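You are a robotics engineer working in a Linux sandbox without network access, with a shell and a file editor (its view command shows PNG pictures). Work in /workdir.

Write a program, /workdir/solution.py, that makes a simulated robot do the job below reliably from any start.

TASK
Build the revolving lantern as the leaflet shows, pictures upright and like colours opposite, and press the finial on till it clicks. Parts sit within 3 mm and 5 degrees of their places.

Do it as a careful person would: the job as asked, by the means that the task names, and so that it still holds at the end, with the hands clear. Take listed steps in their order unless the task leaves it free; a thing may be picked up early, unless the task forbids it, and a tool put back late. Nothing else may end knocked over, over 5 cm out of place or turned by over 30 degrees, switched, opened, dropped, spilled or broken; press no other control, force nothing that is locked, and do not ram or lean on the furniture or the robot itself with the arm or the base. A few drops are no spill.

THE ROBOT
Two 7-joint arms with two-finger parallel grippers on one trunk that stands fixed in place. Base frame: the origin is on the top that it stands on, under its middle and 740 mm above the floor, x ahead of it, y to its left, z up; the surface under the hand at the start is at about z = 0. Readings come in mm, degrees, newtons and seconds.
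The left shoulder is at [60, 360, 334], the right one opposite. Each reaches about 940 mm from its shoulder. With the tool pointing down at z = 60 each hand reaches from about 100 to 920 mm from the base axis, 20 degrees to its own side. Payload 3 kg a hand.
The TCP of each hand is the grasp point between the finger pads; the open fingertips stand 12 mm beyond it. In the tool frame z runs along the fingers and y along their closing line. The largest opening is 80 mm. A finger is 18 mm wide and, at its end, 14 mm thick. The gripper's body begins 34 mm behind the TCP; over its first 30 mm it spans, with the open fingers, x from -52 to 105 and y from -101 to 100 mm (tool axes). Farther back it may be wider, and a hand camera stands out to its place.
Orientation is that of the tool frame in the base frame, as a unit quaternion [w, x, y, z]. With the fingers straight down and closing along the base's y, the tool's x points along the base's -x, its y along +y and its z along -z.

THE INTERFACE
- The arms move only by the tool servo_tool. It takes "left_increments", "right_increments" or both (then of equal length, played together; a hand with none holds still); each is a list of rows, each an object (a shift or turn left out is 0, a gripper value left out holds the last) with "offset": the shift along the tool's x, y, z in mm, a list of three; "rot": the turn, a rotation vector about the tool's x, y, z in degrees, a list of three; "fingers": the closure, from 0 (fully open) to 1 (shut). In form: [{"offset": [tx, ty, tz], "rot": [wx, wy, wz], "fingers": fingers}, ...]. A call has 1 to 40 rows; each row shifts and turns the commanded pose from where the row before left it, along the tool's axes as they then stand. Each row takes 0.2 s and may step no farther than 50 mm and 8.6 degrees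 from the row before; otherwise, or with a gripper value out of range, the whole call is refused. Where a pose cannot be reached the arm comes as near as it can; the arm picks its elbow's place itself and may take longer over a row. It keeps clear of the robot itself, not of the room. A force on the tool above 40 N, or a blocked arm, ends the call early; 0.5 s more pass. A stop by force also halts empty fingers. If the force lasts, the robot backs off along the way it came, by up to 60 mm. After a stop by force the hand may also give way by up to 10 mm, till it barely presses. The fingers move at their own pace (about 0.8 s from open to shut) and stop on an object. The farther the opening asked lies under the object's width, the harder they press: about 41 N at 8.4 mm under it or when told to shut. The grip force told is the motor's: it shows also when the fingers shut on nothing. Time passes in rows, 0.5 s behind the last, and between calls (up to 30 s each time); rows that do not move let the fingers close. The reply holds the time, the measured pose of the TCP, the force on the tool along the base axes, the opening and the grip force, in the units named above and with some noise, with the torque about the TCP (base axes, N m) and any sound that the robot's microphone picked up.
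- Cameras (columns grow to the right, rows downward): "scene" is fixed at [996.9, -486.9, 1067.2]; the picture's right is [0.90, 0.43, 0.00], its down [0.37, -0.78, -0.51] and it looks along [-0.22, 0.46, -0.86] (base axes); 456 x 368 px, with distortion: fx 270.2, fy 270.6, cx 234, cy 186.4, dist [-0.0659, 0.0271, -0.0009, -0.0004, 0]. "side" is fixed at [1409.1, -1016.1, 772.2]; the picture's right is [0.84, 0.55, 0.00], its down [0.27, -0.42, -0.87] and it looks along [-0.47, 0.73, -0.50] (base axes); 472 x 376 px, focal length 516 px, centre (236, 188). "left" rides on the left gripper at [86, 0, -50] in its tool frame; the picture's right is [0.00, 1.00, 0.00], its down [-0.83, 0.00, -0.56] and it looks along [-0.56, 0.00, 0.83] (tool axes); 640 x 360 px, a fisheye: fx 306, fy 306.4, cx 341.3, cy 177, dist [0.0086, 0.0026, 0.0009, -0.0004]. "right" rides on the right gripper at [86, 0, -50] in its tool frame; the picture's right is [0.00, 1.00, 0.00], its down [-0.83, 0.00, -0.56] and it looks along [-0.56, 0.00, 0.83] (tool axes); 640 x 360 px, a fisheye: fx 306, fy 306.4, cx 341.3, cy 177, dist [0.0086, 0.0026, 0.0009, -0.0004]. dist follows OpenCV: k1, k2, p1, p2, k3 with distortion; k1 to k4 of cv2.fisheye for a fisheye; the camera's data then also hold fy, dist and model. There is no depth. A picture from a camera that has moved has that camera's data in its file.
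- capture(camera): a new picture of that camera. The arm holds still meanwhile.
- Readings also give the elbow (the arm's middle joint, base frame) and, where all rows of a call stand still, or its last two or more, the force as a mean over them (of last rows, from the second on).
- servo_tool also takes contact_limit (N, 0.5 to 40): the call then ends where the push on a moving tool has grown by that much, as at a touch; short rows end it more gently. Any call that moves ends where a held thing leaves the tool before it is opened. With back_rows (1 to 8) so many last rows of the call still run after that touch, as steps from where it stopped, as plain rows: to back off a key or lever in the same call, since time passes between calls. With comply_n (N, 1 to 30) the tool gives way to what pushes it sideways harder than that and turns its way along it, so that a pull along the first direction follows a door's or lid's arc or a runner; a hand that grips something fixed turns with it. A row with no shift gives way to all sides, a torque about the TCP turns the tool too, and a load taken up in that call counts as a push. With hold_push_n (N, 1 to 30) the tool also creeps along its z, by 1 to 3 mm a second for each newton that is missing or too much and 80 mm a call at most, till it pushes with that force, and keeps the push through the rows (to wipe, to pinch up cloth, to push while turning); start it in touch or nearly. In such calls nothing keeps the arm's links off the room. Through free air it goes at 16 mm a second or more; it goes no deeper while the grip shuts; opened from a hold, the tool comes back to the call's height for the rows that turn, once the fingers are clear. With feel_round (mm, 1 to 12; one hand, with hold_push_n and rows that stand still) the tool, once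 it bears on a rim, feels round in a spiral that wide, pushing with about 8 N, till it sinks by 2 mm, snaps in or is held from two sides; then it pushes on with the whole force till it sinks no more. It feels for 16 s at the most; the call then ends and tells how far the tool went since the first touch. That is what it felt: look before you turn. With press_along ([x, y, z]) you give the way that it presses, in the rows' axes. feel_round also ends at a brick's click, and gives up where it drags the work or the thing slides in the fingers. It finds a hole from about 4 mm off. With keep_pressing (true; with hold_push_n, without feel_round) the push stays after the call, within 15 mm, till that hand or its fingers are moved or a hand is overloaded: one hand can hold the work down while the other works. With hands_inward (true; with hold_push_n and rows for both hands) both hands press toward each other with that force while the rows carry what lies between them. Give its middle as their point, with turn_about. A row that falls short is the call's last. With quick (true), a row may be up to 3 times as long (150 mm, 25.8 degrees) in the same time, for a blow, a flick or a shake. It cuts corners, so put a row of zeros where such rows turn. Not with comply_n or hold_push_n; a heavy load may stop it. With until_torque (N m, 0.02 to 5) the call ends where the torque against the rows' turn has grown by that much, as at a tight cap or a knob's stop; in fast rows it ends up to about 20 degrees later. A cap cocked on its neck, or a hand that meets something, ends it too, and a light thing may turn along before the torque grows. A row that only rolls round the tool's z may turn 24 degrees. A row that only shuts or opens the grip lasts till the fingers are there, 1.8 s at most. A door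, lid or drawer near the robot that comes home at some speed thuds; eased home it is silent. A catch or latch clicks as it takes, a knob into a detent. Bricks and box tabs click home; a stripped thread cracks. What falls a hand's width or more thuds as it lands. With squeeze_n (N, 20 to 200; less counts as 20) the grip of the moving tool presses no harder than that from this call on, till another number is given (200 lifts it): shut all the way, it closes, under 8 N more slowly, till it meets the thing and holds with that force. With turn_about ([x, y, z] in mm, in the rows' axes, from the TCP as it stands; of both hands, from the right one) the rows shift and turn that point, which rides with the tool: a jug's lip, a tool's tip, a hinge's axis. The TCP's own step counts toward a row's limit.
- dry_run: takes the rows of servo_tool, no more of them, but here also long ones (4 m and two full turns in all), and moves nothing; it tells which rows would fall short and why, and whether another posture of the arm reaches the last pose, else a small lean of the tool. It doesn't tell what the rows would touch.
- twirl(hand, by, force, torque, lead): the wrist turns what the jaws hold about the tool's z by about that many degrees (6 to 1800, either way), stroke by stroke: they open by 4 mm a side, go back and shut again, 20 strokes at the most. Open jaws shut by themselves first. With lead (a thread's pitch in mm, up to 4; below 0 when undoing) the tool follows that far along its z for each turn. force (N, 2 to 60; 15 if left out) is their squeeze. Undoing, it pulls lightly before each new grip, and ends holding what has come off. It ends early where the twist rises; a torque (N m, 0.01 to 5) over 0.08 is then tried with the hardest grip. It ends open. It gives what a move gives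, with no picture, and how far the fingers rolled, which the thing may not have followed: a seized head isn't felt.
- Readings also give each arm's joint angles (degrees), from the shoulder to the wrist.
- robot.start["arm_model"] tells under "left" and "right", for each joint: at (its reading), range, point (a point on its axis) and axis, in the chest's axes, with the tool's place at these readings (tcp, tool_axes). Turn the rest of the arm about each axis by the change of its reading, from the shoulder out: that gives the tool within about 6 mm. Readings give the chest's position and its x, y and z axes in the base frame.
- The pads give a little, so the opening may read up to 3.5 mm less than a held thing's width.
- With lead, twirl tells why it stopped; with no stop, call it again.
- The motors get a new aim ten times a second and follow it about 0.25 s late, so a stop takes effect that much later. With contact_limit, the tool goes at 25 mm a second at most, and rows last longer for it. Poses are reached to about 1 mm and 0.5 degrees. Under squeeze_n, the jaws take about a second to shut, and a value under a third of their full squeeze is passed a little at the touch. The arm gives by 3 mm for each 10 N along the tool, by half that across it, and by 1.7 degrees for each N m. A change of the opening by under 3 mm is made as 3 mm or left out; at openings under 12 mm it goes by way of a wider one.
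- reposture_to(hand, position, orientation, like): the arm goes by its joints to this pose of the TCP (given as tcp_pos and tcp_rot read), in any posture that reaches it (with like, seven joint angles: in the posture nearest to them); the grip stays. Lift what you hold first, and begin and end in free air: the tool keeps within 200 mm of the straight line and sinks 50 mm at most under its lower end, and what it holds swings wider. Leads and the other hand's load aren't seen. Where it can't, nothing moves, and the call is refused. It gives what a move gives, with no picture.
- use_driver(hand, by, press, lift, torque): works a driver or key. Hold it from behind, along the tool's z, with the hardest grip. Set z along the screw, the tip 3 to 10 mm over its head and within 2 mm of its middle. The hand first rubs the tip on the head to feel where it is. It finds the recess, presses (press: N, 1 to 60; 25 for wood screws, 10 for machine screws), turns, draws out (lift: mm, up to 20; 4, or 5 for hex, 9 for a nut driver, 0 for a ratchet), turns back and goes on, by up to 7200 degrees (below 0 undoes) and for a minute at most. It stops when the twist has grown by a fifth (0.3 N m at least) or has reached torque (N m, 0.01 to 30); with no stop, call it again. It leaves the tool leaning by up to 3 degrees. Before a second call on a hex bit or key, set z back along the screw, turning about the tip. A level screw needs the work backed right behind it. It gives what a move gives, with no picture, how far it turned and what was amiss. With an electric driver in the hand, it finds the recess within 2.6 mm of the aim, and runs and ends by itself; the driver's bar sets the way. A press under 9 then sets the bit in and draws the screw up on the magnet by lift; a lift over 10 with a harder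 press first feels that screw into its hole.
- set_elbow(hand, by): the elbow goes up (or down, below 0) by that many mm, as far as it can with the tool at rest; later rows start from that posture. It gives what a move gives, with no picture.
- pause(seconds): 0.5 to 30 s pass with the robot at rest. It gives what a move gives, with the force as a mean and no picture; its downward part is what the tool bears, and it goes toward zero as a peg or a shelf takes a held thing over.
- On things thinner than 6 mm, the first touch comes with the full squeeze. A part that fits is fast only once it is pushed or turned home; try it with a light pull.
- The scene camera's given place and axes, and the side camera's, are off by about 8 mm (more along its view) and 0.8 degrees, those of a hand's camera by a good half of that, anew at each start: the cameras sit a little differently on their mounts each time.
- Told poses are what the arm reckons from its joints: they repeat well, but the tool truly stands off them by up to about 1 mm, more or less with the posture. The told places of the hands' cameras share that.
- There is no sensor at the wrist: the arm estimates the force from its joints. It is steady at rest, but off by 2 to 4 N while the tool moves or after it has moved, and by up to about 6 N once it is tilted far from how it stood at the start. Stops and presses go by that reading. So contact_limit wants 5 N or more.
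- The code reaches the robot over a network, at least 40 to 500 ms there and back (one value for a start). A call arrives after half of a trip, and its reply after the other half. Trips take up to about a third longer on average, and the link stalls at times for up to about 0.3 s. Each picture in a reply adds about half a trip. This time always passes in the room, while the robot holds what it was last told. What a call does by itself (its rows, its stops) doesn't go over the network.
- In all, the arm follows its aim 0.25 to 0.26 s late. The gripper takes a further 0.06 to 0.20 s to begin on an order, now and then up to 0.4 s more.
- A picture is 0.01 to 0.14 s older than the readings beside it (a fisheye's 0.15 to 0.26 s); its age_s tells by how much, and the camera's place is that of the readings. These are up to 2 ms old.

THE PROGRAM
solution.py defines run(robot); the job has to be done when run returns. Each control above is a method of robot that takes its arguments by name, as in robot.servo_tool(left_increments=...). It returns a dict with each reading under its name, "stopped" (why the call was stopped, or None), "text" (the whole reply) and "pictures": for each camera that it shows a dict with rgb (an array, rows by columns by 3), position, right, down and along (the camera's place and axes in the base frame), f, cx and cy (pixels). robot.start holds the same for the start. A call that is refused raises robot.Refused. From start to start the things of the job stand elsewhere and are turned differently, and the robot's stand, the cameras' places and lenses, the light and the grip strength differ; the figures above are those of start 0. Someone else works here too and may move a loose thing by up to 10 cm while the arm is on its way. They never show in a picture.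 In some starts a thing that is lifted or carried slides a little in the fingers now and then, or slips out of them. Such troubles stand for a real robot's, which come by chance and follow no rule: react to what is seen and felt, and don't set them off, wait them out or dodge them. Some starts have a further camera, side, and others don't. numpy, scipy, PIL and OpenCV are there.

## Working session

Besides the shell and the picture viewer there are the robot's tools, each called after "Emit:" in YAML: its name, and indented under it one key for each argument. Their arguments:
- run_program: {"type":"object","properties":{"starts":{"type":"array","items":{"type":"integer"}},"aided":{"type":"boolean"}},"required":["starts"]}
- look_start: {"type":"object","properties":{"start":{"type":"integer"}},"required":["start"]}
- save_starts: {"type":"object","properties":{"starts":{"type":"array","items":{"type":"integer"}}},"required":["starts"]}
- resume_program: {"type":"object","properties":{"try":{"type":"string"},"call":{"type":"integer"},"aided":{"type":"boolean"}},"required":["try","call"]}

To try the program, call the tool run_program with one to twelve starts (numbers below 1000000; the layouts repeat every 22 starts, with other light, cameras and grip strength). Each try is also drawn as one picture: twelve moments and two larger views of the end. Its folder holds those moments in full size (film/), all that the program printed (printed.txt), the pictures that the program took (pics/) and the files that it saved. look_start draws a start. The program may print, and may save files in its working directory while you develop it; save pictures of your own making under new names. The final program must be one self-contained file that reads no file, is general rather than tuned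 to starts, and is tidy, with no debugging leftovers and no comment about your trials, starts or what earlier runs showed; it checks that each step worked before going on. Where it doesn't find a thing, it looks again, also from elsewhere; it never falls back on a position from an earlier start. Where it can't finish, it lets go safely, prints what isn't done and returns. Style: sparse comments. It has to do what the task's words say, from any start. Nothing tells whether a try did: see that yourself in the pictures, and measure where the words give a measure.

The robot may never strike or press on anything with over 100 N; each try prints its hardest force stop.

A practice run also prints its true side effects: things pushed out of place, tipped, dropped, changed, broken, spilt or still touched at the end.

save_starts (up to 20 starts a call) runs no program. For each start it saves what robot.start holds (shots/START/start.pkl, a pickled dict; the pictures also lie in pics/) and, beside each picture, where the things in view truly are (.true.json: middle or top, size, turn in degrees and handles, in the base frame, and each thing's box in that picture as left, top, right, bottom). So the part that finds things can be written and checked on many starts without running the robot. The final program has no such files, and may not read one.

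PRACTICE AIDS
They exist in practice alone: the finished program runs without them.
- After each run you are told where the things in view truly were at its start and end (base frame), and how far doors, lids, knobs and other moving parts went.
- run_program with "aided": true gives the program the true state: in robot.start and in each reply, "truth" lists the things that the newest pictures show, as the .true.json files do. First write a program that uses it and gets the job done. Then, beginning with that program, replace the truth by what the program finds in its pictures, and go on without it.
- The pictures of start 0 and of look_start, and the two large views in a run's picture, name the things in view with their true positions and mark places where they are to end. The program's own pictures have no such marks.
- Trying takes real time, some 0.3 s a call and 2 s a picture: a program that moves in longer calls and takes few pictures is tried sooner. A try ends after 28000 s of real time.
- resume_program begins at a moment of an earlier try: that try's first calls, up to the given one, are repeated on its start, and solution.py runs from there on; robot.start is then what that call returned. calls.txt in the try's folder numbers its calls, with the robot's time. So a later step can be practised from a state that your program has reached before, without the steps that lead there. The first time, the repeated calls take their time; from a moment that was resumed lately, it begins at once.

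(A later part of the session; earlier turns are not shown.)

```bash
cd /workdir; cat src/g_scene.py src/h_plan.py src/i_body.py
```

```text
# ---------------------------------------------------------------- the scene

LYING_FINIAL = pose(pitch=109) @ pose(*-middle_of('finial'))
FINIAL_REST = pose(z=10.4) @ LYING_FINIAL
ON_TABLE, ANYHOW = [6, 6, 0, 0, 0, 6], [4, 4, 4, 6, 6, 6]
# How far a part that rests somewhere may be off its assumed pose (shifts, then turns).
PLAY = {'frame': [6, 6, 3, 5, 5, 6], 'light': [6, 6, 0, 0, 0, 0], 'drum': [6, 6, 0, 0, 0, 0],
        'finial': [6, 6, 0, 0, 6, 20], 'post': [.3, .3, 0, 1, 1, 1], 'spindle': [.3, .3, 0, 1, 1, 0],
        'panel': [1.5, .8, 0, 2, 0, .7], 'leaflet': [10, 20, 0, 0, 0, 2]}
# Where a measurement from close by starts: what holds parts may have turned, and panels lean in their slots.
STARTS = {'panel': [pose(y=y, roll=lean) for y, lean in grid((0, -4, 4), (0, -2.5, 2.5, -5, 5))],
          'finial': [pose(x, y, 0, *turn) @ LYING_FINIAL for x, y in [(0, 0), *circle(5, 4)]
                     for turn in [(0, -109), *grid(range(0, 360, 45), (0, -17))]],
          **dict.fromkeys(('panel stand', 'post stand', 'base'),
                          [pose(y=y, yaw=turn) for y, turn in ((0, 0), (0, -6), (0, 6), (-4, 0), (4, 0))])}
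LOOSE = ('base', 'frame', 'roof', 'post stand', 'panel stand', 'drum', 'light', 'finial')
SEATS = {'post stand': {'spindle': pose(-80, 0, 6), **{f'post#{i}': pose(x, 0, 7) for i, x in enumerate(POST_SLOTS)}},
         'panel stand': {f'panel#{i}': pose(0, y, 8) for i, y in enumerate(PANEL_SLOTS)}}
TABLE = box(1500, 1500, -50, 0)
FOUND, FALLEN = .25, .15
# Spots (x, z) in the right half of each picture that are dark only when it is upright.
PICTURES = {'pink': [(15, 20), (20, 20), (25, 20), (17, 41), (21, 44), (25, 46)],
            'yellow': [(3, 74), (2.5, 78), (7, 69), (21, 69), (2, 50)]}


class Scene:
    """The poses of all known things by name, what each stands in or is built on, and which are at a slant."""

    def __init__(self):
        self.poses, self.carriers, self.fallen, self.yellow = {}, {}, set(), set()

    def copy(self):
        scene = Scene()
        scene.poses, scene.carriers = dict(self.poses), dict(self.carriers)
        return scene

    def riders(self, name):
        return [rider for rider, carrier in self.carriers.items() if carrier == name]

    def solids(self, but=()):
        return [s for name, T in self.poses.items() if name not in but for s in solids_of(name, T)]

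    def move(self, name, T):
        if name not in self.poses:
            for rider, seat in SEATS.get(name, {}).items():
                self.poses[rider], self.carriers[rider] = seat, name
        change = T @ inv(self.poses.get(name, np.eye(4)))
        self.poses.update({rider: change @ self.poses[rider] for rider in self.riders(name)})
        self.poses[name] = T

    def straighten(self):
        """Parts lean loosely in their stands; for planning they count as upright."""
        for stand, seats in SEATS.items():
            self.poses.update({name: self.poses[stand] @ seats[name] for name in self.riders(stand)})

    def measure(self, name, views, start=None, reaches=(8, 4, 2)):
        kind, T = kind_of(name), self.poses[name] if start is None else start
        pivot, play = footing(kind, T) if kind == 'finial' else T, PLAY.get(kind, ON_TABLE)
        if name in self.fallen:
            # One picture hardly tells height from distance.
            pivot, play = footing(kind, T), ANYHOW if len(views) > 1 else [4, 4, .7, 1.5, 1.5, 6]
        views = [v for v in views if np.linalg.norm(v.project(T[:3, 3]) - v.centre) < 400]
        if not views:
            return T, 0.
        return fit(views, (STRAY if name in self.fallen else LOOKS)[kind], T, play, self.solids([name]), pivot, reaches)

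    def pinpoint(self, name, views, start):
        offsets = STARTS.get(kind_of(name), [np.eye(4)])
        start = footing(name, start) if name == 'finial' else start
        return max((self.measure(name, views, start @ offset) for offset in offsets), key=lambda f: f[1])

    def find_leaflets(self, views):
        found = [self.measure('leaflet', views, T @ pose(yaw=facing), (12, 6, 3))
                 for _, T in Maps(views, [], (440, 720)).find('leaflet', 8) for facing in (0, 180)]
        kept = []
        for T, share in sorted(found, key=lambda f: -f[1]):
            if share > .55 and all(abs(T[1, 3] - other[1, 3]) > 420 for other in kept):
                kept.append(T)
        self.poses.update({f'leaflet#{i}': T for i, T in enumerate(kept)})
        return len(kept)

    def find(self, kind, views, maps, least=FOUND):
        """Puts a loose part where it fits best, apart from the other things; tells whether it was found."""
        best, others = (0., None), self.solids([kind] + self.riders(kind))
        for score, T in maps.find(kind, 6 if kind == 'finial' else 2):
            if score < .4 or clearances(others, np.r_[T[:2, 3], 9, 9][None])[0] < -3:
                continue
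            starts = {'frame': [T @ pose(z=12), T], 'finial': [T @ FINIAL_REST, T @ pose(8, yaw=180) @ FINIAL_REST]}
            for start in starts.get(kind, [T]):
                trial = self.copy()
                trial.move(kind, start)
                found, share = trial.measure(kind, views)
                best = max(best, (share * score, found), key=lambda b: b[0])
        if best[0] > least:
            self.note(kind, best[1])
        return best[0] > least

    def find_fallen(self, name, views, maps):
        """Puts a part where it fits best at any slant and height; tells whether it was found."""
        kind, others, best = kind_of(name), self.solids([name]), (FALLEN, None)
        perched = [found for floor in (20, 136) if kind in ('drum', 'roof', 'frame') for found in maps.find(kind, 1, floor)]
        for score, T in maps.find_fallen(kind, TINTS[kind]) + perched:
            T, share = fit(views, STRAY[kind], T, ANYHOW, others, footing(kind, T))
            self.dbg = sorted(getattr(self, 'dbg', []) + [(round(score * share, 2), round(share, 2), *apply(T, middle_of(kind)).round().astype(int).tolist())])[-4:]  #DEV
            if score * share > best[0] and clearances(others + [TABLE], cover(solids_of(kind, T))).min() > -6:
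                best = score * share, T
        if best[1] is None:
            return False
        T = best[1]
        if kind in ('post', 'frame') and T[2, 2] < 0:
            T = upended(kind, T)
        # It is turned about its axis, as far as it looks the same, till its y is level and its x points down.
        turn = np.degrees(np.arctan2(-T[2, 1], -T[2, 0]))
        if kind in ('light', 'spindle', 'finial') or kind == 'post' and T[2, 2] < .9:
            T = T @ pose(yaw=turn)
        self.note(name, T, slanted=kind != 'finial')
        return True

    def find_panel(self, name, views, maps):
        """The same for a panel; its picture tells which edge is the top."""
        tint, others, middle = 'yellow' if name in self.yellow else 'pink', self.solids([name]), middle_of('panel')
        known = [apply(T, middle) for other, T in self.poses.items()
                 if kind_of(other) == 'panel' and other != name and (other in self.yellow) == (name in self.yellow)]
        guesses = [*maps.find_panels(tint), *(T for _, T in maps.find_fallen('panel', tint, 6))]
        found = [fit(views, LOOKS['panel'], T, ANYHOW, others, footing('panel', T)) for T in guesses]
        found = [(share, T) for T, share in found if share > .5 and apply(T, middle)[2] > -4
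                 and all(np.linalg.norm(apply(T, middle) - other) > 18 for other in known)]
        if not found:
            return False
        T = max(found, key=lambda f: f[0])[1]

        def darkness(T):
            total = 0
            for v in views:
                towards = unit(v.eye - apply(T, middle)) @ T[:3, 1]
                face = moved(T, 2 * np.sign(towards) * T[:3, 1])
                marks = apply(face, [(s * x, 0, z) for x, z in PICTURES[tint] for s in (-1, 1)])
                ground = np.median(v.colours(apply(face, grid(range(-36, 37, 12), [0], range(10, 100, 11))))[:, 1])
                total += towards**2 * ramp(v.colours(marks)[:, 1] / ground, .8, .4)[v.sees(marks, others)].sum()
            return total

        log('   PICTURE', round(darkness(T), 2), round(darkness(upended('panel', T)), 2), max(f[0] for f in found))  #DEV
        self.note(name, max(T, upended('panel', T), key=darkness), slanted=True)
        return True

    def note(self, name, T, carrier=None, slanted=False):
        self.move(name, T)
        self.carriers.pop(name, None)
        self.fallen.discard(name)
        if carrier:
            self.carriers[name] = carrier
        if slanted:
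            self.fallen.add(name)

    def yellowness(self, panel, views):
        points, solids = apply(self.poses[panel], grid(range(-36, 37, 6), (-2, 2), range(30, 101, 5))), self.solids()
        rgb = np.vstack([v.colours(points)[v.sees(points, solids, 1)] for v in views])
        return np.median(np.log((rgb[:, 1] + .02) / (rgb[:, 2] + .02)))


# ---------------------------------------------------------------- planning

SWIVELS = np.arange(-60, 61, 15.)
FINGER_BALLS = 12


def cover(solids, radius=8.):
    """Balls that fill the given solids."""
    balls = []
    for s in solids:
        r = min(radius, max(s.half.min(), 4))
        inner = np.maximum(s.half - r, 0)
        points = grid(*(np.linspace(-h, h, int(np.ceil(h / 9)) + 1) for h in inner))
        if s.form != 'box':
            points[:, :2] *= np.minimum(1, inner[0] / (np.hypot(*points[:, :2].T) + 1e-9))[:, None]
        balls.append(np.c_[apply(s.pose, points), np.full(len(points), r)])
    return np.vstack(balls)


def upward(tool):
    """The steepest way up along the pads."""
    return unit(UP - tool[..., 2:3, 1] * tool[..., :3, 1])


def rate(arm, poses, rise, ways, gap, solids, now):
    """How well the arm rises from each tool pose and goes from it along each of the ways, and its joints when risen.

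    The score is 0 where the arm falls short or touches a solid."""
    scores, starts = np.zeros(len(poses)), np.zeros((len(poses), 7))
    ways = np.array([np.broadcast_to(way, (len(poses), 3)) for way in [rise * upward(poses), *ways]])
    steps = (np.linalg.norm(ways, axis=2).max(1) // 25).astype(int) + 1
    index, room = np.flatnonzero((np.abs(poses[:, 2, 1]) < .8) & arm.may_reach(poses)), np.full(len(poses), 30.)
    for way, t in [(ways[0], 0)] + [(way, (i + 1) / n) for way, n in zip(ways, steps) for i in range(n)]:
        gaps = clearances(solids, placed_balls(moved(poses[index], t * way[index]), arm.hand_balls(gap)), 15)
        body = np.where(gaps[:, :FINGER_BALLS].min(1) > .5, gaps[:, FINGER_BALLS:].min(1), 0)
        room[index] = np.minimum(room[index], 2 * body)
        index = index[room[index] > 0]
    if not len(index):
        return scores, starts
    index, swivel = np.repeat(index, len(SWIVELS)), np.tile(SWIVELS, len(index))
    room, joints = room[index], arm.solve(poses[index], swivel)[None]
    for leg in range(len(ways) + 1):
        if leg:
            goals = moved(poses[index], ways[leg - 1, index])
            joints = np.concatenate([joints, arm.follow(joints[0], goals, steps[leg - 1])[None]])
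        keep = ~np.isnan(joints[leg, :, 0])
        if keep.any():
            room[keep] = np.minimum(room[keep], clearances(solids, arm.balls(joints[leg, keep]), 30).min(1))
        keep &= room > 0
        if not keep.any():
            return scores, starts
        index, swivel, room, joints = index[keep], swivel[keep], room[keep], joints[:, keep]
    bend = -np.degrees(joints[:, :, 3].max(0))
    ease = np.exp(-np.abs(swivel) / 250 - np.abs(joints[1] - now).max(1) / 25) * (.4 + .6 * ramp(bend, 35, 60))
    score = (1 - np.exp(-(room / 8)**1.6)) * ease
    order = np.argsort(score)
    scores[index[order]], starts[index[order]] = score[order], joints[1, order]
    return scores, starts


def waypoints(arm, start, goal, count=900):
    """Joint poses above and around the way from start to goal, the nearer ones first."""
    random, spread = np.random.default_rng(0), np.linspace(0, 1, count)[:, None]
    vias = start + random.choice([0, .25, .5, .75, 1], (count, 1), p=[.27, .14, .18, .14, .27]) * (goal - start)
    vias = np.clip(vias + random.normal(0, [.3, .3, .3, .4, .7, .7, .7], (count, 7)) * spread, arm.low, arm.high)
    aside = random.normal([-.3, 0, 0], [.4, .4, 0], (count, 3)) * random.choice([0, 1, 1], (count, 1))
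    rise = random.uniform(20, np.minimum(60 + 900 * spread, 300))
    vias = arm.follow(vias, moved(arm.frames(vias)[:, 7], rise * (UP + aside)), 4)
    return vias[~np.isnan(vias[:, 0])]


def route(arm, start, goal, tool_balls, solids, margin):
    """Joint poses that lead from start to goal in straight legs, clear of the solids; None if none do."""
    ends = np.array([start, goal])
    end_tcp = arm.frames(ends)[:, 7, :3, 3]
    end_room = clearances(solids, arm.balls(ends, tool_balls), 40).min(1)

    def free(q):
        # The margin is less near the two ends, where things may be close.
        away = np.linalg.norm(arm.frames(q)[:, 7, None, :3, 3] - end_tcp, axis=2)
        near = np.minimum(away / 8 + np.maximum(end_room, 0), away / 2 + end_room) - 2
        return clearances(solids, arm.balls(q, tool_balls), margin + 1).min(1) > np.minimum(margin, near.min(1))

    def clear(a, b):
        q = np.linspace(a, b, int(np.abs(a - b).max() / .03) + 6)
        return free(q[2::5]).all() and free(q).all()

    def shortened(way):
        if len(way) < 3:
            return way
        k = next(k for k in range(len(way) - 1, 0, -1) if k == 1 or clear(way[0], way[k]))
        return way[:1] + shortened(way[k:])

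    if clear(start, goal):
        return [start, goal]
    # Two trees of ways grow from the ends till they share a pose.
    vias, trees = waypoints(arm, start, goal), ([[start]], [[goal]])
    for via in vias[free(vias)][:250]:
        for tree in trees:
            nearest = sorted(tree[1:], key=lambda way: np.linalg.norm(way[-1] - via) + len(way) / 4)[:2]
            for way in tree[:1] + nearest:
                if clear(way[-1], via):
                    tree.append(way + [via])
                    break
        if all(tree[-1][-1] is via for tree in trees):
            return shortened(trees[0][-1] + trees[1][-1][-2::-1])
    return None


# ---------------------------------------------------------------- moving and looking

Load = namedtuple('Load', 'name in_hand start carrier origin')
# Tool poses (point, heading, tilt, spin) from which the right hand looks the table over; the left mirrors them.
SURVEY = (((700, -200, 390), 0, 0, -100), ((600, -330, 400), 0, -15, 180), ((720, -480, 380), 0, 0, 90),
          ((720, -160, 380), 10, 5, 100), ((790, -110, 340), 15, 25, 15), ((790, -430, 340), 0, 25, 0))
PARKING = ((520, -470, 440), 0, 0, 90)


class Body:
    """The robot with what it knows of its surroundings."""

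    def __init__(self, robot):
        self.robot, self.state = robot, robot.start
        self.arms = {hand: Arm(hand, self.state['chest position']) for hand in HANDS}
        self.scene, self.clutter = Scene(), []
        self.loads, self.aims, self.clicked = dict.fromkeys(HANDS), {}, False
        self.mounts = {hand: np.eye(4) for hand in HANDS}
        self.greys = {hand: np.full(3, 128.) for hand in HANDS}

    def call(self, control, **arguments):
        try:
            self.state = getattr(self.robot, control)(**arguments)
        except self.robot.Refused as refusal:
            raise Refusal(f'a move was refused: {refusal}')
        self.clicked |= any(sound in str(self.state.get('heard')) for sound in ('snap', 'click'))
        return self.state['stopped']

    def tool(self, hand):
        T = moved(np.eye(4), self.state[hand + '_tcp_pos'])
        T[:3, :3] = Rotation.from_quat(np.roll(self.state[hand + '_tcp_rot'], -1)).as_matrix()
        return T

    def joints(self, hand):
        return self.arms[hand].from_readings(self.state[hand + '_joint angles'])

    def gap(self, hand):
        return self.state[hand + '_finger_gap']

    def force(self, hand):
        return np.array(self.state[hand + '_ft_force'], float)

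    def held(self, hand):
        return self.tool(hand) @ self.loads[hand].in_hand

    def obstacles(self, but=(), scene=None):
        return (scene or self.scene).solids(but) + self.clutter + [TABLE, box(200, 900, 0, 130, 245)]

    def bulk(self, hand, q, margin=0., tool_balls=((0, -55, -50, 75), (0, 55, -50, 75), (50, 0, -60, 75))):
        """Solids that cover an arm and its hand."""
        balls = self.arms[hand].balls(q, tool_balls).reshape(-1, 4)
        return [ball(r + margin, 0)._replace(pose=pose(x, y, z)) for x, y, z, r in balls]

    def gets_to(self, hand, T):
        """Whether the tool can glide to T without the arm touching anything there."""
        q = self.arms[hand].follow(self.joints(hand)[None], T[None], 4)
        return not np.isnan(q).any() and clearances(self.obstacles(), self.arms[hand].balls(q)).min() > -3

    def glide(self, hand, T, speed=150., gap=None, **options):
        """Moves the tool straight to T; with a contact limit, only till it touches."""
        change = inv(self.tool(hand)) @ T
        shift, turn = change[:3, 3], rotvec(change[:3, :3])
        n = int(max(np.linalg.norm(shift) / (.2 * speed), np.linalg.norm(turn) / 6)) + 1
        rows = [{'offset': (shift @ twist(np.r_[0, 0, 0, turn * i / n])[:3, :3] / n).tolist(), 'rot': (turn / n).tolist()}
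                for i in range(n)]
        if gap is not None:
            rows[0]['fingers'] = 1 - gap / 80
        for i in range(0, len(rows), 40):
            stopped = self.call('servo_tool', **{hand + '_increments': rows[i:i + 40]}, **options)
            if stopped and 'contact_limit' not in options:
                raise Failed(f'the {hand} arm was stopped: {stopped}')
            if stopped:
                return stopped

    def nudge(self, hand, shift, speed=150., **options):
        return self.glide(hand, moved(self.tool(hand), shift), speed, **options)

    def fingers(self, hand, gap):
        self.call('servo_tool', **{hand + '_increments': [{'fingers': 1 - gap / 80}]})

    def travel(self, hand, goal):
        """Takes the arm to the joint pose by a clear way."""
        arm, load, other = self.arms[hand], self.loads[hand], OTHER[hand]
        balls = arm.hand_balls(self.gap(hand))
        if load:
            # It may slide down in the fingers.
            shapes = [solids_of(load.name, moved(load.in_hand, -sag * self.tool(hand)[2, :3])) for sag in (0, 14)]
            balls = np.vstack([balls, *map(cover, shapes)])
        solids, self.aims[hand] = self.obstacles() + self.bulk(other, self.joints(other)), goal
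        if self.loads[other]:
            solids += solids_of(self.loads[other].name, self.held(other))
        for margin in (25, 12, 4):
            legs = route(arm, self.joints(hand), goal, balls, solids, margin)
            if legs:
                break
        else:
            raise NoWay(f'the {hand} arm finds no clear way')
        log('ROUTE', hand, margin, len(legs) - 1)  #DEV
        # Given a long leg at once, the robot would choose a way of its own.
        for a, b in zip(legs, legs[1:]):
            for q in np.linspace(a, b, int(np.abs(b - a).max()) + 2)[1:]:
                self.swing(hand, q)

    def swing(self, hand, q, halvings=3):
        """Goes straight to a joint pose; a way that is refused as a whole is taken in halves."""
        T = self.arms[hand].frames(q)[0, 7]
        try:
            stopped = self.call('reposture_to', hand=hand, position=T[:3, 3].tolist(), like=self.arms[hand].to_readings(q),
                                orientation=np.roll(Rotation.from_matrix(T[:3, :3]).as_quat(), 1).tolist())
        except Refusal:
            log('NOTE refused', halvings)  #DEV
            if not halvings:
                raise
            self.swing(hand, (self.joints(hand) + q) / 2, halvings - 1)
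            return self.swing(hand, q, halvings - 1)
        if stopped:
            raise Failed(f'the {hand} arm was stopped on its way: {stopped}')

    def posture(self, hand, point, heading, tilt, spin):
        s = self.arms[hand].side
        T = tool_pose(np.multiply(point, [1, s, 1]), heading * s, tilt, spin * s)
        return self.arms[hand].solve(T[None], np.zeros(1))[0]

    def park(self, hand):
        q = self.posture(hand, *PARKING)
        if np.abs(q - self.joints(hand)).max() > .1:
            try:
                self.travel(hand, q)
            except NoWay:
                self.travel(OTHER[hand], self.posture(OTHER[hand], *PARKING))
                self.travel(hand, q)

    def approach(self, hand, goal):
        """Travels once the other arm is out of the way."""
        self.park(OTHER[hand])
        self.travel(hand, goal)

    def look(self, hand, past_load=True, settle=True):
        if settle:
            self.call('pause', seconds=.5)
        view = View(self.robot.capture(camera=hand)['pictures'][hand], hand, self.tool(hand), self.gap(hand))
        view.pose = view.told @ self.mounts[hand]
        self.greys[hand] = view.balance(self.greys[hand])
        if past_load and self.loads[hand]:
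            view.fingers += solids_of(self.loads[hand].name, self.held(hand))
        return view

    def survey(self):
        views = []
        for hand in HANDS:
            for viewpoint in SURVEY:
                self.approach(hand, self.posture(hand, *viewpoint))
                views.append(self.look(hand))
        return views

    def get_bearings(self):
        """Rises clear of the table, looks it over, sets the cameras' mounts right and finds all parts."""
        for hand in HANDS:
            self.nudge(hand, UP * max(0, 420 - self.tool(hand)[2, 3]), 220, gap=80)
        self.scene.poses['unknown'] = pose()
        self.park('right')
        views = self.survey()
        del self.scene.poses['unknown']
        # The pads are looked for only once the mounts are roughly known.
        for slack, pad_weight in ((16, 0), (8, 100)):
            self.mounts = calibrate(views, slack, pad_weight)
            for v in views:
                v.pose = v.told @ self.mounts[v.hand]
        self.scene.find_leaflets(views)
        for kind in LOOSE:
            if kind in ('base', 'finial'):
                maps = Maps(views, self.scene.solids(), y_range=(-680, 640))
            if not self.scene.find(kind, views, maps):
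                raise Failed(f'the {kind} is nowhere to be seen')
        self.clutter = Maps(views, self.scene.solids(), (500, 920), (-560, 560)).clutter()
        return views
```

```bash
cd /workdir; cat src/j_build.py
```

```text
# ---------------------------------------------------------------- how each part is handled

def grips(tips, tilts, along=(0,), aside=(0,)):
    """Grips from above that bring the fingertips down to the given height."""
    return np.array([tool_pose((x, y, tips + 12 * np.cos(np.radians(t)) + 9 * abs(np.sin(np.radians(t)))), 0, t)
                     for t, x, y in grid(tilts, along, aside)])


def turns(count):
    return np.array([pose(yaw=a) for a in np.arange(count) * 360 / count])


def lying_grip(yaw, tilt):
    """A grip on the lying finial from any side."""
    middle = pose(6.6 * abs(np.sin(np.radians(yaw))), yaw=yaw)
    back = (1.5 + 9 * abs(np.sin(np.radians(tilt))) - 9.5) / np.cos(np.radians(tilt)) + 12
    return inv(FINIAL_REST) @ middle @ tool_pose((0, 0, 9.5), 0, tilt) @ pose(z=-back)


# turns: how often a grip repeats around the part; width: between the pads; opening: on the way to it;
# entry: length of the way into its seat; support: what it is built on; seats: its places there.
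Handling = namedtuple('Handling', 'grips turns width opening entry support seats')
ROUND = 24
HANDLING = {
    'light': Handling(grips(6.5, range(-50, 51, 10)), ROUND, 40, 56, 4, 'base', [pose(z=18)]),
    'spindle': Handling(grips(58, range(-30, 31, 5)), ROUND, 6, 26, 12, 'light', [pose(z=6)]),
    'drum': Handling(grips(57, range(-40, 41, 10)), ROUND, 14, 34, 54, 'light', [pose(z=33)]),
    'post': Handling(grips(98, range(-50, 51, 5)), 4, 16, 30, 11, 'base', [pose(x, y, 7) for x, y in CORNERS]),
    'panel': Handling(grips(88, range(-30, 31, 5), (-25, 0, 25)), 2, 4, 15, 121, 'base', turns(4) @ pose(0, 53, 18)),
    'frame': Handling(grips(1.5, range(-30, 31, 10), aside=(-53.15, 53.15)), 4, 33.5, 52, 11, 'base', [pose(z=128)]),
    'roof': Handling(grips(37, range(-50, 51, 10)), 4, 26, 46, 8, 'frame', [pose(z=4)]),
    'finial': Handling(np.array([tool_pose((0, 0, 13), 0, s * t) @ pose(z=-6) for t in range(65, 86, 5)
                                 for s in (-1, 1)]), ROUND, 21, 42, 8, 'roof', [pose(z=53)]),
}
LYING_SIDES = np.vstack([grid(grid((0, 180), range(-30, 31, 15)).sum(1), range(-40, 41, 10)),
                         grid((90, 270), range(-30, 31, 10))])
LYING_GRIPS = np.array([lying_grip(*side) for side in LYING_SIDES])
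STANDING_GRIPS = grips(5, range(-30, 31, 15))
PEG_TILTS = np.arange(-30, 31, 10)
PEG_GRIPS = turns(4) @ grips(122.5, PEG_TILTS)[:, None]
HOVER = 60.
MEETING = np.array([500., 0., 480.])
# Where to try next if a part stands on the rim of its seat.
PECKS = np.vstack([[(0, 0), (0, 0)], circle(1.3, 4)[[0, 2, 1, 3]], circle(2.3, 8)[[1, 5, 3, 7, 0, 4, 2, 6]]])

# Tool poses whose camera looks at the origin from all sides, and the boxes by which a hand hides things.
LOOKOUTS = np.array([pose(yaw=side) @ tool_pose(apply(pose(pitch=rise), (-far, 0, 0)), pan, 90 - rise, 180) @ inv(CAMERA)
                     for side, rise, far, pan in grid(range(0, 360, 15), (20, 30, 40, 50), (270, 340, 420), (-30, 0, 30))])
PALM = [box(30, 101, -115, -34), box(35, 22, -95, -42, 75)]

# slant: how the open jaws stand against the part as it will lie between them.
Grasp = namedtuple('Grasp', 'hand name grip start slant opening', defaults=(np.eye(4), None))


def level(T):
    return pose(*T[:3, 3], yaw_of(T))


def swung(tool, point):
    """The tool turned about the wrist till it is at a point close by."""
    shift = point - tool[:3, 3]
    return moved(tool, shift) @ twist(np.r_[0, 0, 0, np.degrees(np.cross(UP, shift @ tool[:3, :3])) / TOOL_LENGTH])


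def facing(seat, T, count):
    """The seat turned about its axis as near to T as the part's symmetry allows."""
    yaw = yaw_of(inv(seat) @ T)
    return seat @ pose(yaw=yaw if count == ROUND else np.round(yaw * count / 360) * 360 / count)


def refit(views, shape, T, others, pivot, tight, wide, rises=(0,)):
    """A pose near T or, if that fits clearly better, one farther off, higher or lower; and its share."""
    near = fit(views, shape, T, tight, others, pivot, (5, 3, 2))
    reaches = (14, 7, 4, 2) if len(rises) == 1 else (7, 4, 2)
    far = max((fit(views, shape, moved(T, rise * UP), wide, others, pivot, reaches) for rise in rises), key=lambda f: f[1])
    return far if far[1] > near[1] + .11 * (tight != wide) else near


# ---------------------------------------------------------------- picking and placing

class Hands(Body):
    def call(self, control, **arguments):
        stopped = super().call(control, **arguments)
        for hand, load in self.loads.items():
            if load and self.gap(hand) < .55 * HANDLING[kind_of(load.name)].width:
                self.scene.poses[load.name], self.loads[hand] = self.held(hand), None
                raise Missing(load.name, 'slipped out of the fingers')
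        return stopped

    def locate(self, hand, name):
        """Measures a part from close by, with the stand that it is in; tells whether it is about as it was."""
        scene, view = self.scene, self.look(hand)
        whole, before = scene.carriers.get(name, name), scene.poses[name]
        T, share = scene.pinpoint(whole, [view], scene.poses[whole])
        if share < (.65 if name == 'finial' else .35):
            raise Missing(whole)
        scene.move(whole, T)
        change = inv(before) @ scene.poses[name]
        if np.linalg.norm(change[:3, 3]) > 9 or lean_of(change) > 12:
            return False
        if whole != name:
            start = T @ SEATS[whole][name] if whole in SEATS else scene.poses[name]
            T, share = scene.pinpoint(name, [view], start)
            if share < .35 and kind_of(name) == 'panel':
                raise Missing(name)
            # Wood hardly shows against the wood of its stand.
            scene.move(name, T if share > .3 else start)
        return True

    def grasp(self, grasp):
        hand, name, grip, start, _, opening = grasp
        h = HANDLING[kind_of(name)]
        self.fingers(hand, opening or h.opening)
        self.approach(hand, start)
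        planned = self.scene.poses[name] @ grip
        if not self.locate(hand, name):
            raise Failed(f'the {kind_of(name)} has been shifted')
        T = self.scene.poses[name]
        goal, leaning = T @ grip, self.scene.carriers.get(name) == 'panel stand'
        if leaning:
            slot = self.scene.poses['panel stand'] @ SEATS['panel stand'][name]
            T = slot @ pose((inv(slot) @ T)[0, 3])
            goal = swung(T @ grip, goal[:3, 3])
        if np.linalg.norm((goal - planned) @ [0, 0, -TOOL_LENGTH, 1]) > 15 and not self.gets_to(hand, goal):
            raise Failed(f'the {kind_of(name)} needs another grip')
        self.glide(hand, moved(goal, 28 * upward(goal)), 60)
        self.glide(hand, goal, 25, contact_limit=8)
        if np.linalg.norm((self.tool(hand) - goal)[:3, 3]) > 2.5:
            if leaning:
                # A finger that has landed on a neighbour tips it aside.
                self.nudge(hand, -1.5 * UP, 10)
                self.fingers(hand, h.opening + 30)
            raise Missing(name, 'could not be reached')
        if leaning:
            self.glide(hand, T @ grip, 20)
            self.scene.poses[name] = T
        self.fingers(hand, 0)
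        if not .55 * h.width < self.gap(hand) < h.width + (12 if name == 'finial' or name in self.scene.fallen else 3):
            raise Missing(name, 'was missed')

    def pick(self, grasp):
        hand, name = grasp.hand, grasp.name
        self.grasp(grasp)
        T, carrier = self.scene.poses.pop(name), self.scene.carriers.pop(name, None)
        in_hand, way = grasp.slant @ inv(self.tool(hand)) @ T, upward(self.tool(hand))
        in_hand[1, 3] = (grasp.slant @ inv(grasp.grip))[1, 3]
        origin = level(inv(self.scene.poses[carrier]) @ T) if carrier else T
        self.loads[hand], self.clicked = Load(name, in_hand, grasp.start, carrier, origin), False
        self.nudge(hand, 25 * way, 30)
        deep = name in self.scene.fallen or np.linalg.norm((T - self.scene.poses['base'])[:2, 3]) < 80
        self.nudge(hand, 35 * way + max(HANDLING[kind_of(name)].entry - 35, 0) * deep * UP, 80)

    def release(self, hand, T, carrier=None):
        """Lets go of the part, which then is at T, and rises."""
        name, self.loads[hand] = self.loads[hand].name, None
        self.scene.note(name, T, carrier, slanted=name in self.scene.fallen and not carrier)
        self.fingers(hand, HANDLING[kind_of(name)].opening)
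        self.nudge(hand, 45 * UP, 60)

    def ease_off(self, hand):
        """The spindle may spring out of the light as the jaws open, so the palm holds it down and leaves it slowly."""
        self.nudge(hand, -2.5 * UP, 50, gap=14)
        self.call('pause', seconds=1)
        self.nudge(hand, 11 * UP, 2)

    def set_down(self, hand, T):
        """Lowers the part from over T till it rests on the table."""
        goal = T @ inv(self.loads[hand].in_hand)
        self.glide(hand, moved(goal, 12 * UP), 50)
        # The force reading may stop the tool in free air.
        for _ in range(3):
            if self.tool(hand)[2, 3] > goal[2, 3] + 2:
                self.glide(hand, moved(goal, -5 * UP), 12, contact_limit=5)
        self.release(hand, T)

    def post_witness(self, hand, seat):
        """Brings the other hand's camera to where it shows the held part and its seat from the side, if it can."""
        other, tool, kind = OTHER[hand], self.tool(hand), kind_of(self.loads[hand].name)
        now = self.joints(hand)[None]
        seated = self.arms[hand].follow(now, moved(tool, (seat - self.held(hand))[:3, 3])[None], 6)
        busy = self.bulk(hand, np.vstack([now, seated[~np.isnan(seated[:, 0])]]), 25)
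        middle = tool[:3, 3] * [1, 1, .5]
        tools = moved(LOOKOUTS, middle)
        tools = tools[(tools[:, 0, 3] > 450) & ((tools[:, 1, 3] - middle[1]) * self.arms[other].side < 0)]
        scores, starts = rate(self.arms[other], tools, 0, [], self.gap(other), self.obstacles() + busy, self.joints(other))
        screens = self.scene.solids() + placed(tool, PALM + finger_boxes(self.gap(hand)))
        targets = [cover(solids_of(kind, self.held(hand)))[:, :3], apply(pose(*seat[:2, 3], 20), np.c_[circle(70), [0] * 12])]
        for k in np.flatnonzero(scores):
            eye = (tools[k] @ CAMERA)[:3, 3]
            shown = [np.mean(cast(screens, eye, unit(p - eye)).min(0) > np.linalg.norm(p - eye, axis=1)) for p in targets]
            scores[k] *= np.prod(shown) * (.2 + abs(unit(middle - eye) @ tool[:3, 1])) * 300 / np.linalg.norm(middle - eye)
        for k in np.argsort(-scores)[:min(3, (scores > .05).sum())]:
            log('NOTE witness', round(scores[k], 2), (tools[k] @ CAMERA)[:3, 3] - middle)  #DEV
            try:
                self.travel(other, starts[k])
                return [other]
            except NoWay:
                continue
        return []

    def watch(self, hands, support, but=(), first=False):
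        """Pictures from the hands that agree on where the lantern or a stand is; this is measured anew."""
        scene, views = self.scene, [self.look(hand, past_load=False, settle=hand == hands[0]) for hand in hands]
        whole = scene.carriers.get(support, support)
        firm = [whole] + [n for n in scene.riders(whole) if kind_of(n) in ('post', 'frame') and n not in but]
        firm = ['roof'] if support == 'roof' else firm
        scene.move(whole, moved(scene.poses[whole], -first * scene.poses[whole][2, 3] * UP))
        start, wide = scene.poses[firm[0]], [6, 6, 1.5, .2, .2, 6]
        shape = [s for n in firm for s in placed(inv(start) @ scene.poses[n], LOOKS[kind_of(n)])]
        others, load = scene.solids(firm), self.loads[hands[0]]
        others += solids_of(load.name, self.held(hands[0])) if load else []
        for view in views[1:]:
            view.fingers, view.slack = view.fingers + views[0].fingers + placed(views[0].tool, PALM), .6
        found, share = refit(views, shape, start, others, start, wide if first else [.5, .5, .4, .1, .1, .3], wide)
        if first and share < .3:
            raise Missing(whole)
        scene.move(whole, level(found) @ inv(start) @ scene.poses[whole])
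        for view in views[1:]:
            view.slack = 0.
            seen, share = fit([view], shape, found, [1.5, 1.5, 1.5, .15, .15, .15], others, reaches=(5, 3, 2))
            if share > .3:
                view.pose = found @ inv(seen) @ view.pose
        return views

    def measure_load(self, hand, views):
        """The held part may have slid in the fingers."""
        load = self.loads[hand]
        T, _ = refit(views, LOOKS[kind_of(load.name)], self.held(hand), self.scene.solids(), self.tool(hand),
                     [.7, .4, .7, .15, .7, .15], [2.5, .4, 2.5, .15, 4, .15], range(-24, 13, 4))
        if np.abs(T - self.held(hand))[:3, 3].max() > 3: log('NOTE slid', (T - self.held(hand))[:3, 3].round(1))  #DEV
        self.loads[hand] = load._replace(in_hand=inv(self.tool(hand)) @ T)
        return solids_of(load.name, T)

    def sight(self, hands, support, first=False):
        """Measures what the held part goes on and, in the same pictures, the part itself."""
        scene, views = self.scene, self.watch(hands, support, first=first)
        load = self.measure_load(hands[0], views)
        if first and support in ('light', 'frame'):
            scene.poses[support] = fit(views, SHAPES[support], scene.poses[support], [.7, .7, .3, 0, 0, .5],
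                                       scene.solids([support]) + load, reaches=(4, 2))[0]

    def insert(self, hand, support, seat):
        """Brings the held part from over its seat down into it, lets go and checks it."""
        name, whole = self.loads[hand].name, self.scene.carriers.get(support, support)
        h, hands = HANDLING[kind_of(name)], [hand] + self.post_witness(hand, self.scene.poses[support] @ seat)

        def goal(rise, aside=(0, 0)):
            T = facing(level(self.scene.poses[support]) @ seat, self.held(hand), h.turns)
            return moved(T @ inv(self.loads[hand].in_hand), [*aside, rise])

        def short():
            return (self.tool(hand) - goal(0))[2, 3]

        def entered():
            return short() < .85 * h.entry - 1

        self.sight(hands, support, first=True)
        self.glide(hand, goal(h.entry + 9), 40)
        self.sight(hands, support)
        pushes = 0
        for attempt, aside in enumerate(PECKS):
            aside = aside * (not entered())
            self.glide(hand, goal(min(short(), h.entry) + 3, aside), 15)
            # It is to bear lightly on its seat: a light part may bounce out if it is dropped the last bit.
            if self.glide(hand, goal(-2, aside), 15, contact_limit=7):
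                self.nudge(hand, -1.5 * UP, 10)
            self.sight(hands, support)
            log('   SHORT', name, short(), (self.tool(hand) - goal(0))[:2, 3])  #DEV
            if entered() and name == 'finial':
                self.press(hand)
                pushes += 2
            elif entered() and 1.8 < short() < 12 and name != 'spindle':
                self.nudge(hand, -(short() + 8) * UP, 10, contact_limit=12)
                self.sight(hands, support)
                pushes += 1
                log('   PUSHED', name, short(), (self.tool(hand) - goal(0))[:2, 3])  #DEV
            strained = attempt < 2 and np.linalg.norm((self.tool(hand) - goal(0))[:2, 3]) > 2
            if self.clicked if name == 'finial' else short() < 2.4 and not strained:
                T = goal(0) @ self.loads[hand].in_hand
                if support == 'light' and name == 'spindle' and inv(self.loads[hand].in_hand)[2, 3] < 51:
                    self.ease_off(hand)
                self.release(hand, T, whole)
                return self.check(name, self.watch(hands, support, [name]))
            if pushes > 3:
                break
        raise Failed(f'the {kind_of(name)} does not go into its place')

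    def press(self, hand):
        """Presses the held part down, harder and harder, till it clicks; then takes the load off."""
        depth = 0
        while not self.clicked and depth < 24:
            if self.nudge(hand, -3 * UP, 10, contact_limit=40):
                return
            depth += 3
            log('NOTE press', self.force(hand)[2], self.clicked)  #DEV
        self.nudge(hand, max(depth - 2, 0) * UP, 20)

    def put_back(self, hand):
        load = self.loads[hand]
        self.approach(hand, load.start)
        if load.carrier:
            self.insert(hand, load.carrier, load.origin)
        else:
            self.set_down(hand, load.origin)

    def check(self, name, views):
        """Looks whether a part that was let go sits in its place; if it does not, it counts as loose again."""
        kind, seat, others = kind_of(name), self.scene.poses[name], self.scene.solids([name])
        T, share = refit(views, LOOKS[kind], seat, others, seat, [1, 1, .5, .5, .5, 1], [4, 4, 1.5, 3, 3, 4], (1, 5, 9, 13))
        off = inv(seat) @ T
        log('   CHECK', round(share, 2), off[:3, 3], lean_of(off))  #DEV
        if share < .25:
            self.scene.note(name, seat)
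            raise Missing(name, 'does not show in its place')
        if kind != 'finial' and (max(np.hypot(*off[:2, 3]), off[2, 3]) > 3 or lean_of(off) > 5):
            T, _ = fit(views, LOOKS[kind], T, [4, 4, 4, 10, 10, 6], others, footing(kind, T), (8, 8, 4, 2))
            self.scene.note(name, T, slanted=True)
            raise Failed(f'the {kind} does not sit right')

    def seek(self, name, hand):
        """Finds a thing anew: looks from where the hand is, then from the best points of the survey."""
        kind, scene, last = kind_of(name), self.scene, self.scene.poses[name][:3, 3]
        others = scene.solids([name] + scene.riders(name))
        scene.fallen.discard(name)

        def remoteness(lookout):
            eye = apply(inv(self.arms[lookout[0]].frames(lookout[1])[0, 7] @ CAMERA), last)
            return np.linalg.norm(eye)**3 / eye[2]**2

        def around(span, solids):
            return Maps(views, solids, (max(last[0] - span, 460), min(max(last[0], 600) + span, 960)),
                        (last[1] - span, last[1] + span))

        # What may have toppled has to fit well to pass as upright.
        views, least = [self.look(hand)], 2 * FOUND if kind in TINTS else FOUND
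        for hand, q in sorted([(h, self.posture(h, *v)) for h in HANDS for v in SURVEY], key=remoteness)[:6]:
            self.approach(hand, q)
            views.append(self.look(hand))
            if len(views) < 3:
                continue
            if self.find_seated(name, views):
                return
            if kind in PROBES and scene.find(kind, views, around(50 * len(views), others), least):
                return
        find = scene.find_panel if kind == 'panel' else scene.find_fallen
        if kind in TINTS and find(name, views, around(220, others + self.clutter)):
            return
        T, share = scene.pinpoint(name, views, scene.poses[name])
        if share < .45 or kind in TINTS:
            raise Lost(f'the {kind} is nowhere to be seen')
        scene.move(name, T)

    def find_seated(self, name, views):
        """Tells whether a part shows in one of the places where it may belong."""
        kind, scene, best = kind_of(name), self.scene, (.72 if name == 'spindle' else .45, None, None, None)
        for support, seat in self.vacancies(name):
            seat = level(scene.poses[support]) @ seat
            T, share = scene.pinpoint(name, views, seat)
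            best = max(best, (share, T, seat, support), key=lambda b: b[0])
        _, T, seat, support = best
        if support in SEATS:
            scene.note(name, T, support)
        elif support == 'roof' and not self.clicked:
            scene.note(name, T)
        elif support:
            scene.note(name, facing(seat, T, HANDLING[kind].turns), 'base')
            self.check(name, views)
        return bool(support)

    def vacancies(self, name):
        """The free places for a part in the lantern and in the stands, as (support, seat on it)."""
        scene, h = self.scene, HANDLING.get(kind_of(name))
        places = [(stand, seats[name]) for stand, seats in SEATS.items() if name in seats]
        if h and scene.carriers.get(h.support, h.support) == 'base':
            places += [(h.support, seat) for seat in h.seats]

        def spoils(other, support, seat):
            apart = np.linalg.norm((scene.poses[support] @ seat - scene.poses[other])[:3, 3])
            if kind_of(name) == 'panel' and support == 'base' == scene.carriers.get(other):
                return apart < 20 or (apart > 90) != ((name in scene.yellow) == (other in scene.yellow))
            return apart < 20 and other not in scene.fallen

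        others = [other for other in scene.poses if kind_of(other) == kind_of(name) and other != name]
        return [place for place in places if not any(spoils(other, *place) for other in others)]
```

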